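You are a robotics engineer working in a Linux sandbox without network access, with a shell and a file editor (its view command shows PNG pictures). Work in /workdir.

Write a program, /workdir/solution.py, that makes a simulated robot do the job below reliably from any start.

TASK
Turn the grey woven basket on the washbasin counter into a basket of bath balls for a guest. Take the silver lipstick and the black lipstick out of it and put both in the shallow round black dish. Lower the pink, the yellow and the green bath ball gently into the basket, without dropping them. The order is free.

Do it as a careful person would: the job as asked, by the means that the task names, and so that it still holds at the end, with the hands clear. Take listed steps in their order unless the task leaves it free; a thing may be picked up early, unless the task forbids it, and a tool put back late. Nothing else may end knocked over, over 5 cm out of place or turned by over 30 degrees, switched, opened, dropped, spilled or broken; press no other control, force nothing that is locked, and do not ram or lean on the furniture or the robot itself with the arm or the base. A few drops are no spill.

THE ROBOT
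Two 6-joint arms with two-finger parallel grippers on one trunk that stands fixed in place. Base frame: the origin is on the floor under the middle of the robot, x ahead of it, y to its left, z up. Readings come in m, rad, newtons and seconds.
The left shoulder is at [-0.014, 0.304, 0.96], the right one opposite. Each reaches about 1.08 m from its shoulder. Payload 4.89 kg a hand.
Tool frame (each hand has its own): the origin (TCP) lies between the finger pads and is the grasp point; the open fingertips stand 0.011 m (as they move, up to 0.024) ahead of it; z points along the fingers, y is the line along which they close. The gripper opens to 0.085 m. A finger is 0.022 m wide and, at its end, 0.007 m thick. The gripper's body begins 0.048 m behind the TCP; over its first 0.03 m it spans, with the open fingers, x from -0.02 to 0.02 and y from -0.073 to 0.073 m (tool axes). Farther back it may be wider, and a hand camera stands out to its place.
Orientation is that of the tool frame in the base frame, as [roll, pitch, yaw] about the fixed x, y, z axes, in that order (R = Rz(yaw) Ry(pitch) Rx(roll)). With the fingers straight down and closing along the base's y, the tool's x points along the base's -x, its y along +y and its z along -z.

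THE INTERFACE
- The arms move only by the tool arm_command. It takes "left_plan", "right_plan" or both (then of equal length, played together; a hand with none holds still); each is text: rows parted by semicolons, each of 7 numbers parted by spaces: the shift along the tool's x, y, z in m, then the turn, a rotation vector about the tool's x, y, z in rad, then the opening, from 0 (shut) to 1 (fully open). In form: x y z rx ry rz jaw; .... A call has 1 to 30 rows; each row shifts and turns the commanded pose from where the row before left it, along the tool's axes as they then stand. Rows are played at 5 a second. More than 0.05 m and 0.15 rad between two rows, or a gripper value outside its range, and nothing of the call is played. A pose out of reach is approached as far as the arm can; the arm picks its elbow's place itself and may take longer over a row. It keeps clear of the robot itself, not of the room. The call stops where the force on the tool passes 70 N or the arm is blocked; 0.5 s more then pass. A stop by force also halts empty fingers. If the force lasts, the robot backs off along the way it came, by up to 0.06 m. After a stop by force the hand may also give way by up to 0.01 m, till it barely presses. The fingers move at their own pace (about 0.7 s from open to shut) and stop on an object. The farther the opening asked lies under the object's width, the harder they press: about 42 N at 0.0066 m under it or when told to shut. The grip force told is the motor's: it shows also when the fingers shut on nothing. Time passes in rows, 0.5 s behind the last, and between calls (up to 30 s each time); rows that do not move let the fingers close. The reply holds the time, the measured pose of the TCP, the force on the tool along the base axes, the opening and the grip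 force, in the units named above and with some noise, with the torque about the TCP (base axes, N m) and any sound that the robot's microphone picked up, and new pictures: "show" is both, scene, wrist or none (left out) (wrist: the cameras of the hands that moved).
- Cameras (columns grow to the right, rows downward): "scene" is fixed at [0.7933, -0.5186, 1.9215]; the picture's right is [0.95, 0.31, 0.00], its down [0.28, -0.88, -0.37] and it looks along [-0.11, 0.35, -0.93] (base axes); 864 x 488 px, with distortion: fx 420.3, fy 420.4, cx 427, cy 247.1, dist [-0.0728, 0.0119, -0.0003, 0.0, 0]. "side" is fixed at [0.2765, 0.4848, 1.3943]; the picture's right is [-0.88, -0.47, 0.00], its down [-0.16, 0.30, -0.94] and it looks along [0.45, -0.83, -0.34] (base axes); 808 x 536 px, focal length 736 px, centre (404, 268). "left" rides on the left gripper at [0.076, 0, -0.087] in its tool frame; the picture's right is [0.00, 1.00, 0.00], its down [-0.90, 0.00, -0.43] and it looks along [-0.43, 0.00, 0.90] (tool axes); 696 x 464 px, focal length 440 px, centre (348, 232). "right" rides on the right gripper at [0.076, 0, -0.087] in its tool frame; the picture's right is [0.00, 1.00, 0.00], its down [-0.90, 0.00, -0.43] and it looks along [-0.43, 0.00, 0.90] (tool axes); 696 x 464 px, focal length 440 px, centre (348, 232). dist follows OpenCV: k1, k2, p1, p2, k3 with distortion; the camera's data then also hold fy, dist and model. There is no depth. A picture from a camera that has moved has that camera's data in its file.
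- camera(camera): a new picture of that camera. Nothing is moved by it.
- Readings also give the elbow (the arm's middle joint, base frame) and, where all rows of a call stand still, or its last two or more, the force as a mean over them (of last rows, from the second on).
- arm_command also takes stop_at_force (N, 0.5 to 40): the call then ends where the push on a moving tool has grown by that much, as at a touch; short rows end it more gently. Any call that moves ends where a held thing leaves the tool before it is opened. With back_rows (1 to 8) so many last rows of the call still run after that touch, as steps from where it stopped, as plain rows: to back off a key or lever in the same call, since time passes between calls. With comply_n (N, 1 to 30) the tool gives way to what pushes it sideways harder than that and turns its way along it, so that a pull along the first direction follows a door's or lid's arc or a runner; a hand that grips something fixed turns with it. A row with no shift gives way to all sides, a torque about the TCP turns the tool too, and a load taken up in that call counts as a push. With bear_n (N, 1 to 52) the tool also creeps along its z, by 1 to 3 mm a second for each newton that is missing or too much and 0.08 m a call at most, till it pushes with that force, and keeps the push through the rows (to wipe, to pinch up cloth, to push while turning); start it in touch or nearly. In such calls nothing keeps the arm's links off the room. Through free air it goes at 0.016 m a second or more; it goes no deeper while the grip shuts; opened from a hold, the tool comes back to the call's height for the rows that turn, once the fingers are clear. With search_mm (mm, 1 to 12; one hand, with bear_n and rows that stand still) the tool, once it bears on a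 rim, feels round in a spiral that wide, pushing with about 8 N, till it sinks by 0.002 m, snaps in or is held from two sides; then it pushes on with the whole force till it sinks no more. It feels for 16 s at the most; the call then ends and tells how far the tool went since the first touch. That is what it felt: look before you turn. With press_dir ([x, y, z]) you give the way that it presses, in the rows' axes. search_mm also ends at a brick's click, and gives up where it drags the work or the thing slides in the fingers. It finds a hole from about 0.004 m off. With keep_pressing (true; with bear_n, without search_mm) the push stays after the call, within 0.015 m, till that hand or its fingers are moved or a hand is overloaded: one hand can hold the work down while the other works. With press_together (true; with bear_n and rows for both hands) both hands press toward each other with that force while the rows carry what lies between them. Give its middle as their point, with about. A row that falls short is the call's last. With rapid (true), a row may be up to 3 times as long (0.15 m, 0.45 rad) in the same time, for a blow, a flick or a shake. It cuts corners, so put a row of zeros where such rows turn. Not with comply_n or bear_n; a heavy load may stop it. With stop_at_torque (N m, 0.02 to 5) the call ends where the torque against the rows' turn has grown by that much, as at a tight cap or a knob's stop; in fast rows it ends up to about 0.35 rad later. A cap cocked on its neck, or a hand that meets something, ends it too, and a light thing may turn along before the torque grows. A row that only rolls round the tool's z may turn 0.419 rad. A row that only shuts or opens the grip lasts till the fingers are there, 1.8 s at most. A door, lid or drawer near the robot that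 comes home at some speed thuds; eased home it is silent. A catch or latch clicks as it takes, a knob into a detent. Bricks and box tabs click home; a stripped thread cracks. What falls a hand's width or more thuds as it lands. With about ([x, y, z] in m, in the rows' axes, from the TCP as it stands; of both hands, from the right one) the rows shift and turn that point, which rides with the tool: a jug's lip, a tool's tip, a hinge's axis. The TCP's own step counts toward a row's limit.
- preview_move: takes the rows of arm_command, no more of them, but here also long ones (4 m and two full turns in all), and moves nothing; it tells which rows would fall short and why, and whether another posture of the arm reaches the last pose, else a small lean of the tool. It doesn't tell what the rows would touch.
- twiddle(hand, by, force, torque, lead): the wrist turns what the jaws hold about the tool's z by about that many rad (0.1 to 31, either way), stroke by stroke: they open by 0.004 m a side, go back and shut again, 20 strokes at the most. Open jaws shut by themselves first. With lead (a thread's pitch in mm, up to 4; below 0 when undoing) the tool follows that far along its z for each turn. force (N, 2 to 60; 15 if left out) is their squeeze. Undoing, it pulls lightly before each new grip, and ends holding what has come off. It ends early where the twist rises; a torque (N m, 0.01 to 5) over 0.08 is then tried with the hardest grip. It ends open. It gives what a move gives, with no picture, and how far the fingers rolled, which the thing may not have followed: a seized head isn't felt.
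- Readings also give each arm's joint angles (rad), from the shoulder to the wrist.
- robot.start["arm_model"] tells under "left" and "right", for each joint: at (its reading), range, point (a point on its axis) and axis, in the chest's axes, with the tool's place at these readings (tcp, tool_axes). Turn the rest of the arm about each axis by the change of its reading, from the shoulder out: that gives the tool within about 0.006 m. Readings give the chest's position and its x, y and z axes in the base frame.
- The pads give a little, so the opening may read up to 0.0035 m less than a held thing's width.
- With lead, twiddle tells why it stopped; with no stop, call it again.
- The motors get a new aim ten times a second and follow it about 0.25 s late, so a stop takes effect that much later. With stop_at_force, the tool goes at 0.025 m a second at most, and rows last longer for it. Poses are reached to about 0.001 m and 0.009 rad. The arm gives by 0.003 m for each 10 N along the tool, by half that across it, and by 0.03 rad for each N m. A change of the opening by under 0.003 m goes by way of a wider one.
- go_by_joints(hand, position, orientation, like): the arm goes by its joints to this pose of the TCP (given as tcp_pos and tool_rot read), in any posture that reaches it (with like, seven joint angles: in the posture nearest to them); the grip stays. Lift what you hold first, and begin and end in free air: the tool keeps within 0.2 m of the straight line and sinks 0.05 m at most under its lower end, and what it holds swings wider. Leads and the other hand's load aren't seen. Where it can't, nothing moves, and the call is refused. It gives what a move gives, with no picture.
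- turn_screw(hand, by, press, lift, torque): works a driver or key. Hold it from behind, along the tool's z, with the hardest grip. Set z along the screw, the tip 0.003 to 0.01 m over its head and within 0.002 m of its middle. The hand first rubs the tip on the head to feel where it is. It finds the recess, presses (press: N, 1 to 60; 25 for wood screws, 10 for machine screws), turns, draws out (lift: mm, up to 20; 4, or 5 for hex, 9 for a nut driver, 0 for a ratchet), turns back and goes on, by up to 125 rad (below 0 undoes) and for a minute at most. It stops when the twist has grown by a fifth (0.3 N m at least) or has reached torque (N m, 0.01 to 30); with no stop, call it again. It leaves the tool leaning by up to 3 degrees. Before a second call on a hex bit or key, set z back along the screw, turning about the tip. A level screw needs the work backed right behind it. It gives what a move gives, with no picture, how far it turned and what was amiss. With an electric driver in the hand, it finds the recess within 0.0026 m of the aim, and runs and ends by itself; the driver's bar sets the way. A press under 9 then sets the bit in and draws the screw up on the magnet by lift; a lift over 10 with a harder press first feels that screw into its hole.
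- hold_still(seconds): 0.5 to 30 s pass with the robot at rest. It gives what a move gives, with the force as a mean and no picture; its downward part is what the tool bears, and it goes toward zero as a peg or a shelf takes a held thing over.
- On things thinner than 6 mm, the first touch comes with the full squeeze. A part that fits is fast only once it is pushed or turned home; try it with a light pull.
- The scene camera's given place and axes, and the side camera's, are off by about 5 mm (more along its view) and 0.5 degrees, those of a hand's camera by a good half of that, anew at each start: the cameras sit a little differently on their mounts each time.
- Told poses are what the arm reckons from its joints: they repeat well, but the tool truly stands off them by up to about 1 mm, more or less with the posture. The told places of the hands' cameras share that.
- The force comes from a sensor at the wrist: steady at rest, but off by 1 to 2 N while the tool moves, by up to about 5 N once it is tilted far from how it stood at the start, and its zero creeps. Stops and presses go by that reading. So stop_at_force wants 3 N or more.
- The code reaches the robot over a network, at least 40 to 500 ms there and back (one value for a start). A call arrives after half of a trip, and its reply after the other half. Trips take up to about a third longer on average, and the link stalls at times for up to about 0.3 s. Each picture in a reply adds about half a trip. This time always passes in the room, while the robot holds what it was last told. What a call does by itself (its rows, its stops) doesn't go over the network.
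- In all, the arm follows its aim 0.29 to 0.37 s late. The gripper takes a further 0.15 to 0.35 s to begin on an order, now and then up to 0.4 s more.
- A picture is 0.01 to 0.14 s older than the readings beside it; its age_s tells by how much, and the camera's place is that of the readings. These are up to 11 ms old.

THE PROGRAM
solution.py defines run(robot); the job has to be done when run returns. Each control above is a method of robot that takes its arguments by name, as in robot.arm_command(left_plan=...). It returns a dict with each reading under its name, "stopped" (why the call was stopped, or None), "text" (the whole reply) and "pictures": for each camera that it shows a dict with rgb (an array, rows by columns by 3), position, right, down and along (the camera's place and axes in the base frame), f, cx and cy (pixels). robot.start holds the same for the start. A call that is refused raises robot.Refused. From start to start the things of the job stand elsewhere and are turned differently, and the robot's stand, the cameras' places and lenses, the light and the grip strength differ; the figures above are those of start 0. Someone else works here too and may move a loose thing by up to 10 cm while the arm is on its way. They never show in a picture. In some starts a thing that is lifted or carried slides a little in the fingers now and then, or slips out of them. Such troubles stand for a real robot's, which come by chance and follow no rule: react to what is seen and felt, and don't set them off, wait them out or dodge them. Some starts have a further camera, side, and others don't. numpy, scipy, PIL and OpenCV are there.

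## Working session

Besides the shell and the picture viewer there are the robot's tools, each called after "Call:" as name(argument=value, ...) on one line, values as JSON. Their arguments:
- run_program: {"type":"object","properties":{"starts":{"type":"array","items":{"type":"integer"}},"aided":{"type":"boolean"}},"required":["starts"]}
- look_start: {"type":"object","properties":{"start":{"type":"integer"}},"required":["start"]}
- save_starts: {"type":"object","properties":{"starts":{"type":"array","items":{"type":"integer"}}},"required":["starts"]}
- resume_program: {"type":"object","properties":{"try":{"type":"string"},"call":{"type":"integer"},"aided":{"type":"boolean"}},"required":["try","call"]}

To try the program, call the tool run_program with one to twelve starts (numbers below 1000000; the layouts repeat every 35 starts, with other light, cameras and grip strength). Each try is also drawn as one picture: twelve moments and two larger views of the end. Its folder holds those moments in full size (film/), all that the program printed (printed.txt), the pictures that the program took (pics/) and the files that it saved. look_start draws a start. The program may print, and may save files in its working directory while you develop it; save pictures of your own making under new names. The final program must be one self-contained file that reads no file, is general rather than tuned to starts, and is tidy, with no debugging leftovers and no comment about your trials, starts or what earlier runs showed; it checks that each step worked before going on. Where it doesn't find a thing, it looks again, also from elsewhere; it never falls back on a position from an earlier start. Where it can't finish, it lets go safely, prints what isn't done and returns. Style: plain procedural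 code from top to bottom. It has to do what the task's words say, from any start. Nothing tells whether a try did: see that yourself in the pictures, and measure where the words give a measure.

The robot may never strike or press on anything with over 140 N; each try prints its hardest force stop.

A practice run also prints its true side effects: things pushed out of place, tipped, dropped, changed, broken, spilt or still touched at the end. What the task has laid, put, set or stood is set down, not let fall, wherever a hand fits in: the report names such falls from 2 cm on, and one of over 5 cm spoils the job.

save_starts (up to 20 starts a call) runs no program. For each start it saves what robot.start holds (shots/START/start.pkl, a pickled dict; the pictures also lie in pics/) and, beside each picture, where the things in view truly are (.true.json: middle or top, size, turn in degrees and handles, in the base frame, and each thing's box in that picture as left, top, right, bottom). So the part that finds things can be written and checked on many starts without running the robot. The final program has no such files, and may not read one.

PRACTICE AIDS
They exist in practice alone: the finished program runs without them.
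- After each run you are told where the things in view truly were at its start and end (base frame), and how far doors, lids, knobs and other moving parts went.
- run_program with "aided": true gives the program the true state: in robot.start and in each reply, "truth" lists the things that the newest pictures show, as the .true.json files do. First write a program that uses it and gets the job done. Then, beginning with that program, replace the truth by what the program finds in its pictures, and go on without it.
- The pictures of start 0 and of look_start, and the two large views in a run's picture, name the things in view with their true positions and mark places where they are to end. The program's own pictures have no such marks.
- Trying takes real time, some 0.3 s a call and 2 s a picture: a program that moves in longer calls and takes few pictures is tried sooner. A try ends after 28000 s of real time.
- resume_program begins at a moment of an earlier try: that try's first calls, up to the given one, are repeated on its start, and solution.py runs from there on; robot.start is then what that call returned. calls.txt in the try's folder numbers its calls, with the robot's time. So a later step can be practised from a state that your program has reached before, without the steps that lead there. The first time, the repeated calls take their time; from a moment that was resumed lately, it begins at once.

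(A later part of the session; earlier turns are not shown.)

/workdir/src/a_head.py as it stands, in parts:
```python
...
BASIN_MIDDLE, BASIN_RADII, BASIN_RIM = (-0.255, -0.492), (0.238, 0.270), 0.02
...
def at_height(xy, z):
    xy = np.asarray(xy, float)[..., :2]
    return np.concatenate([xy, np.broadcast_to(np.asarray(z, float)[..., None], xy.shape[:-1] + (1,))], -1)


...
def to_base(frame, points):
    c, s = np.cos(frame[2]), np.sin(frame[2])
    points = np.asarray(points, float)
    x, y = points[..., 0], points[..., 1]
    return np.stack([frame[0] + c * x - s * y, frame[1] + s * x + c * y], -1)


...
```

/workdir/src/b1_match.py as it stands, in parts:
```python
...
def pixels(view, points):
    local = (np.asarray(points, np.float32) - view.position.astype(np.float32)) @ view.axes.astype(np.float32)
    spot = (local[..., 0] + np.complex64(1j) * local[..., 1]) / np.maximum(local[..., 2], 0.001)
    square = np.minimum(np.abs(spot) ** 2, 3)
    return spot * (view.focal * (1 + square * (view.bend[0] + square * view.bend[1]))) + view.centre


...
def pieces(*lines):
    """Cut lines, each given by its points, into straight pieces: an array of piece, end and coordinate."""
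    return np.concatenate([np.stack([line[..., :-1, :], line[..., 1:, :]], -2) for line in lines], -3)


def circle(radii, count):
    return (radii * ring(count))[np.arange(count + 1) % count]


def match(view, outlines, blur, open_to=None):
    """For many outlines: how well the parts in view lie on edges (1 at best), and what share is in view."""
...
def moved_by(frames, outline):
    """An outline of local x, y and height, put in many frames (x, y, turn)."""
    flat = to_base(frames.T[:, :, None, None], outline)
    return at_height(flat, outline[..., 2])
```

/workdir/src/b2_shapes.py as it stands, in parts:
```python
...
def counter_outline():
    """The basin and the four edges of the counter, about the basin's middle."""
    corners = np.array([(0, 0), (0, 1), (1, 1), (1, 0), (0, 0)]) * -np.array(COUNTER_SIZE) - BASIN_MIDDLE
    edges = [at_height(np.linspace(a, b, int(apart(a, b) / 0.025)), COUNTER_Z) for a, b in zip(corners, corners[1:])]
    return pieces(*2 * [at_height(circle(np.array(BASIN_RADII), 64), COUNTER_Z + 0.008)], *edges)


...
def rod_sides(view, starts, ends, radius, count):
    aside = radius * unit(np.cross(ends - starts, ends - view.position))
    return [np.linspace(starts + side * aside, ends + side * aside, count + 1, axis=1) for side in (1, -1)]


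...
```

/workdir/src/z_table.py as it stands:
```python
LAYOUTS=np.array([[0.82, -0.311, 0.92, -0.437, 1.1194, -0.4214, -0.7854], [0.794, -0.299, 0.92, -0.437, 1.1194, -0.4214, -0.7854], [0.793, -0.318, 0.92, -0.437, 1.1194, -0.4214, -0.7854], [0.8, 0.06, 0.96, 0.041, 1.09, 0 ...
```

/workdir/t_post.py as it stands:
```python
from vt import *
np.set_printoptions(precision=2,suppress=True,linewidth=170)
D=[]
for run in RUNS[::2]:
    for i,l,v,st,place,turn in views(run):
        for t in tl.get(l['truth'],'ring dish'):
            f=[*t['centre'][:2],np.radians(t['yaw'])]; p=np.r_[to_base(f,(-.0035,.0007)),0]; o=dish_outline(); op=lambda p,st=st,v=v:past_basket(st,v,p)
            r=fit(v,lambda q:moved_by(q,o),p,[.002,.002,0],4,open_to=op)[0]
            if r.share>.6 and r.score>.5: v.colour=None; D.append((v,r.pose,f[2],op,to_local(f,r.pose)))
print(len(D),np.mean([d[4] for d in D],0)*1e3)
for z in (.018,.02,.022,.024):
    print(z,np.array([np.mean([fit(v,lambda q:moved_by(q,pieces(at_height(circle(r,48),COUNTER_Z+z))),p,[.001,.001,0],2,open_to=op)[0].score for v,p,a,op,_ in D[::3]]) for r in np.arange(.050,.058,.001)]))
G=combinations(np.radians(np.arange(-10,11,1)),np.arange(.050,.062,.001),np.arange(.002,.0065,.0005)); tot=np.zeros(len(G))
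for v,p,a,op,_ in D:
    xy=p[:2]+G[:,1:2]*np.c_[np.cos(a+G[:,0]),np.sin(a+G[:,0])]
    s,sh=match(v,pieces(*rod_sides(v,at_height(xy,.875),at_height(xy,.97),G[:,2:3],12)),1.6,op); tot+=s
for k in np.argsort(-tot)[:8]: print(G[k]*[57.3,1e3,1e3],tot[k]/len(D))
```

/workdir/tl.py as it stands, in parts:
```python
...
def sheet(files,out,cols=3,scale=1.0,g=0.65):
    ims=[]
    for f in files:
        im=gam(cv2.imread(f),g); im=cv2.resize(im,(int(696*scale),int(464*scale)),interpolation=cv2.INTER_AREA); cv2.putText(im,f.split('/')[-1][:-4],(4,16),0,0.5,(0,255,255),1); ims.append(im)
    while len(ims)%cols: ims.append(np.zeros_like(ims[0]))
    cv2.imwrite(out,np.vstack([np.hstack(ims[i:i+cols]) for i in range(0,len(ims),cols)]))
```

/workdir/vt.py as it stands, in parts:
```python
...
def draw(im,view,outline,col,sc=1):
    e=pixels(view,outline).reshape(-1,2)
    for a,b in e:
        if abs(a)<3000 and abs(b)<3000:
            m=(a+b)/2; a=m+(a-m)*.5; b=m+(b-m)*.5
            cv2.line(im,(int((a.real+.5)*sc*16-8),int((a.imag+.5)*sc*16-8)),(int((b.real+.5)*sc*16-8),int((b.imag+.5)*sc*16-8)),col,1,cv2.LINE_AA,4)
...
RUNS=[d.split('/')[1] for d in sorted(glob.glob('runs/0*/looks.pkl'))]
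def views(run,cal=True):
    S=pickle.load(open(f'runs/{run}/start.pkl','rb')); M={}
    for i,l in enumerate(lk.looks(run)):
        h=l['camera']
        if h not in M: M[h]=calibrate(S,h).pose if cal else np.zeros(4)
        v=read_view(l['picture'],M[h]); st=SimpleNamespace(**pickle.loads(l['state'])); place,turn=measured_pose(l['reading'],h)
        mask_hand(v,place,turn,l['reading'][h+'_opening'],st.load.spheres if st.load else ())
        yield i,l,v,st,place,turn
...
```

```bash
cd /workdir; python3 - <<'EOF'
s=open('t_post.py').read()
a=s.index('for z in (.018'); b=s.index('G=comb')
s=s[:a]+s[b:]
s=s.replace('np.arange(-10,11,1)),np.arange(.050,.062,.001),np.arange(.002,.0065,.0005)','np.arange(4,26,1)),np.arange(.048,.060,.001),np.arange(.003,.0065,.0005)')
s+='''
g=G[np.argmax(tot)]; ims=[]
A=np.radians(np.arange(0,360,2.))
for v,p,a,op,_ in D:
    xy=p[:2]+g[1]*np.c_[np.cos(a+g[0]+A),np.sin(a+g[0]+A)]
    o=pieces(*rod_sides(v,at_height(xy,.875),at_height(xy,.97),g[2],12))
    s,sh=match(v,o,1.6,op); s3,sh=match(v,o,3,op); L=abs(np.diff(pixels(v,o))).sum((1,2))*sh
    k=np.argmax(s3*(L>100)); print('h %.2f true %.2f %.2f L %d | best %d deg %.2f L %d | other %.2f'%(v.position[2],s[[-1,0,1]].max(),s3[[-1,0,1]].max(),L[0],k*2,s3[k],L[k],(s3*(L>100))[8:-8].max()))
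'''
open('t_post.py','w').write(s)
EOF
export OMP_NUM_THREADS=1; python3 t_post.py | head -50
```

```text
68 [-0.65  1.83]
[13.  54.   4.5] 0.4267856391695337
[13. 54.  5.] 0.4259785072228237
[14.  55.   4.5] 0.41968437558854804
[13.  55.   4.5] 0.4074889493251277
[14. 55.  5.] 0.4071503391008832
[12.  54.   4.5] 0.4000295868588203
[14.  54.   4.5] 0.3999213114599598
[14. 54.  5.] 0.3986511968274349
h 1.09 true 0.58 0.65 L 91 | best 96 deg 0.74 L 116 | other 0.74
h 1.09 true 0.60 0.77 L 259 | best 2 deg 0.77 L 259 | other 0.62
h 1.07 true 0.66 0.78 L 310 | best 2 deg 0.78 L 310 | other 0.59
h 1.09 true 0.22 0.38 L 61 | best 122 deg 0.31 L 263 | other 0.31
h 1.07 true 0.62 0.76 L 264 | best 0 deg 0.76 L 264 | other 0.33
h 1.15 true 0.27 0.47 L 56 | best 310 deg 0.63 L 165 | other 0.63
h 1.09 true 0.67 0.80 L 259 | best 0 deg 0.80 L 259 | other 0.34
h 1.07 true 0.69 0.80 L 309 | best 0 deg 0.80 L 309 | other 0.44
h 1.09 true 0.00 0.00 L 0 | best 102 deg 0.35 L 232 | other 0.35
h 1.09 true 0.36 0.33 L 32 | best 256 deg 0.32 L 195 | other 0.32
h 1.07 true 0.70 0.80 L 295 | best 0 deg 0.80 L 295 | other 0.33
h 1.16 true 0.00 0.00 L 0 | best 232 deg 0.25 L 198 | other 0.25
h 1.10 true 0.00 0.00 L 0 | best 114 deg 0.42 L 157 | other 0.42
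h 1.15 true 0.80 0.81 L 175 | best 358 deg 0.81 L 174 | other 0.41
h 1.10 true 0.00 0.00 L 0 | best 190 deg 0.26 L 181 | other 0.26
h 1.16 true 0.64 0.69 L 64 | best 14 deg 0.49 L 165 | other 0.46
h 1.09 true 0.37 0.65 L 212 | best 4 deg 0.66 L 197 | other 0.43
h 1.10 true 0.57 0.75 L 209 | best 2 deg 0.75 L 211 | other 0.52
h 1.10 true 0.85 0.88 L 300 | best 0 deg 0.88 L 300 | other 0.55
h 1.16 true 0.73 0.80 L 163 | best 2 deg 0.80 L 152 | other 0.70
h 1.27 true 0.29 0.57 L 134 | best 352 deg 0.67 L 129 | other 0.63
h 1.09 true 0.63 0.81 L 265 | best 0 deg 0.81 L 265 | other 0.63
h 1.07 true 0.71 0.83 L 318 | best 358 deg 0.83 L 318 | other 0.54
h 1.08 true 0.26 0.31 L 25 | best 308 deg 0.40 L 103 | other 0.40
h 1.09 true 0.50 0.69 L 195 | best 8 deg 0.78 L 165 | other 0.72
h 1.09 true 0.71 0.74 L 166 | best 356 deg 0.75 L 166 | other 0.71
h 1.09 true 0.00 0.00 L 0 | best 214 deg 0.42 L 348 | other 0.42
h 1.14 true 0.70 0.74 L 136 | best 2 deg 0.74 L 137 | other 0.73
h 1.26 true 0.36 0.62 L 136 | best 352 deg 0.69 L 130 | other 0.67
h 1.07 true 0.64 0.78 L 297 | best 2 deg 0.78 L 297 | other 0.45
h 0.99 true 0.61 0.72 L 260 | best 358 deg 0.72 L 283 | other 0.44
h 1.03 true 0.68 0.78 L 361 | best 0 deg 0.78 L 361 | other 0.44
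h 1.26 true 0.26 0.51 L 146 | best 350 deg 0.61 L 140 | other 0.56
h 1.12 true 0.79 0.80 L 177 | best 0 deg 0.80 L 177 | other 0.29
h 0.98 true 0.66 0.81 L 587 | best 0 deg 0.81 L 587 | other 0.77
h 1.02 true 0.65 0.81 L 473 | best 0 deg 0.81 L 473 | other 0.70
h 1.14 true 0.65 0.73 L 141 | best 0 deg 0.73 L 141 | other 0.40
h 1.14 true 0.59 0.70 L 141 | best 2 deg 0.70 L 142 | other 0.39
h 1.14 true 0.66 0.71 L 141 | best 0 deg 0.71 L 141 | other 0.39
h 1.26 true 0.46 0.64 L 146 | best 350 deg 0.69 L 140 | other 0.66
h 1.11 true 0.37 0.42 L 19 | best 88 deg 0.46 L 103 | other 0.46
```

```bash
cd /workdir; cat > t_cnt2.py <<'EOF'
from vt import *
np.set_printoptions(precision=1,suppress=True,linewidth=190)
D=[]
for run in RUNS:
    n=int(run.split('start')[1])
    for i,l,v,st,place,turn in views(run):
        if v.position[2]>1.22: v.colour=None; D.append((v,LAYOUTS[n%35,4:],l['picture']['rgb']))
print(len(D))
offs=np.arange(-12,13,1.)*1e-3; print('      ',offs*1e3)
for name,f in (('side',lambda d:np.linspace((-.5,d,.85),(-.02,d,.85),30)),('mirror',lambda d:np.linspace((d,-.5,.85),(d,-.01,.85),30)),('front',lambda d:np.linspace((-.52+d,-.5,.848),(-.52+d,-.01,.848),30))):
    print(name,100*np.mean([match(v,np.array([moved_by(fr[None],pieces(f(d)))[0] for d in offs]),1)[0] for v,fr,_ in D],0))
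def cost(g):
    o=pieces(at_height(g[:2]+circle(g[2:4],96),g[4])); return -np.mean([match(v,moved_by(fr[None],o),3)[0] for v,fr,_ in D])
for z in (.85,.858,.866):
    g0=np.array([*BASIN_MIDDLE,*BASIN_RADII,z]); r=minimize(lambda d:cost(g0+np.r_[d,0]*1e-3),np.zeros(4),method='Nelder-Mead',options=dict(initial_simplex=np.vstack([np.zeros(4),3*np.eye(4)]))); print(z,r.x,r.fun)
ims=[]
for v,fr,rgb in D[::5][:6]:
    im=tl.gam(rgb,.7).copy(); draw(im,v,moved_by(np.r_[to_base(fr,BASIN_MIDDLE),fr[2]][None],counter_outline()),(0,255,0)); ims.append(im)
lk.sheet(ims,'v/p.png',2)
EOF
export OMP_NUM_THREADS=1; python3 t_cnt2.py
```

```text
45
       [-12. -11. -10.  -9.  -8.  -7.  -6.  -5.  -4.  -3.  -2.  -1.   0.   1.   2.   3.   4.   5.   6.   7.   8.   9.  10.  11.  12.]
side [-1.1  0.3  3.9  9.8 19.8 32.4 40.  38.2 34.3 42.5 54.2 55.9 46.3 42.4 46.7 47.4 36.5 22.5 16.2 16.4 16.8 15.1 13.7 11.9  9.3]
mirror [-1.5 -1.  -0.6 -0.2  0.4  2.2  4.4  4.7  4.1  6.   8.9 10.2  8.5  6.2  8.   9.3  7.6  5.   3.1  2.5  2.1  1.4  1.  -0.1 -1.3]
front [-0.7 -0.8 -0.9 -0.7 -0.2  0.3  0.3 -0.2 -0.4 -0.4  0.3  1.5  6.3 13.4 20.9 26.7 25.9 24.3 22.2 22.7 22.8 20.2 18.8 16.5 12.7]
0.85 [ -2.7  21.7  -7.  -20.6] -0.6347858739813478
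0.858 [-1.4  2.9 -0.2  0.8] -0.6183044126109928
0.866 [-3.8  2.3 -6.1  3.7] -0.6014653678332234
```

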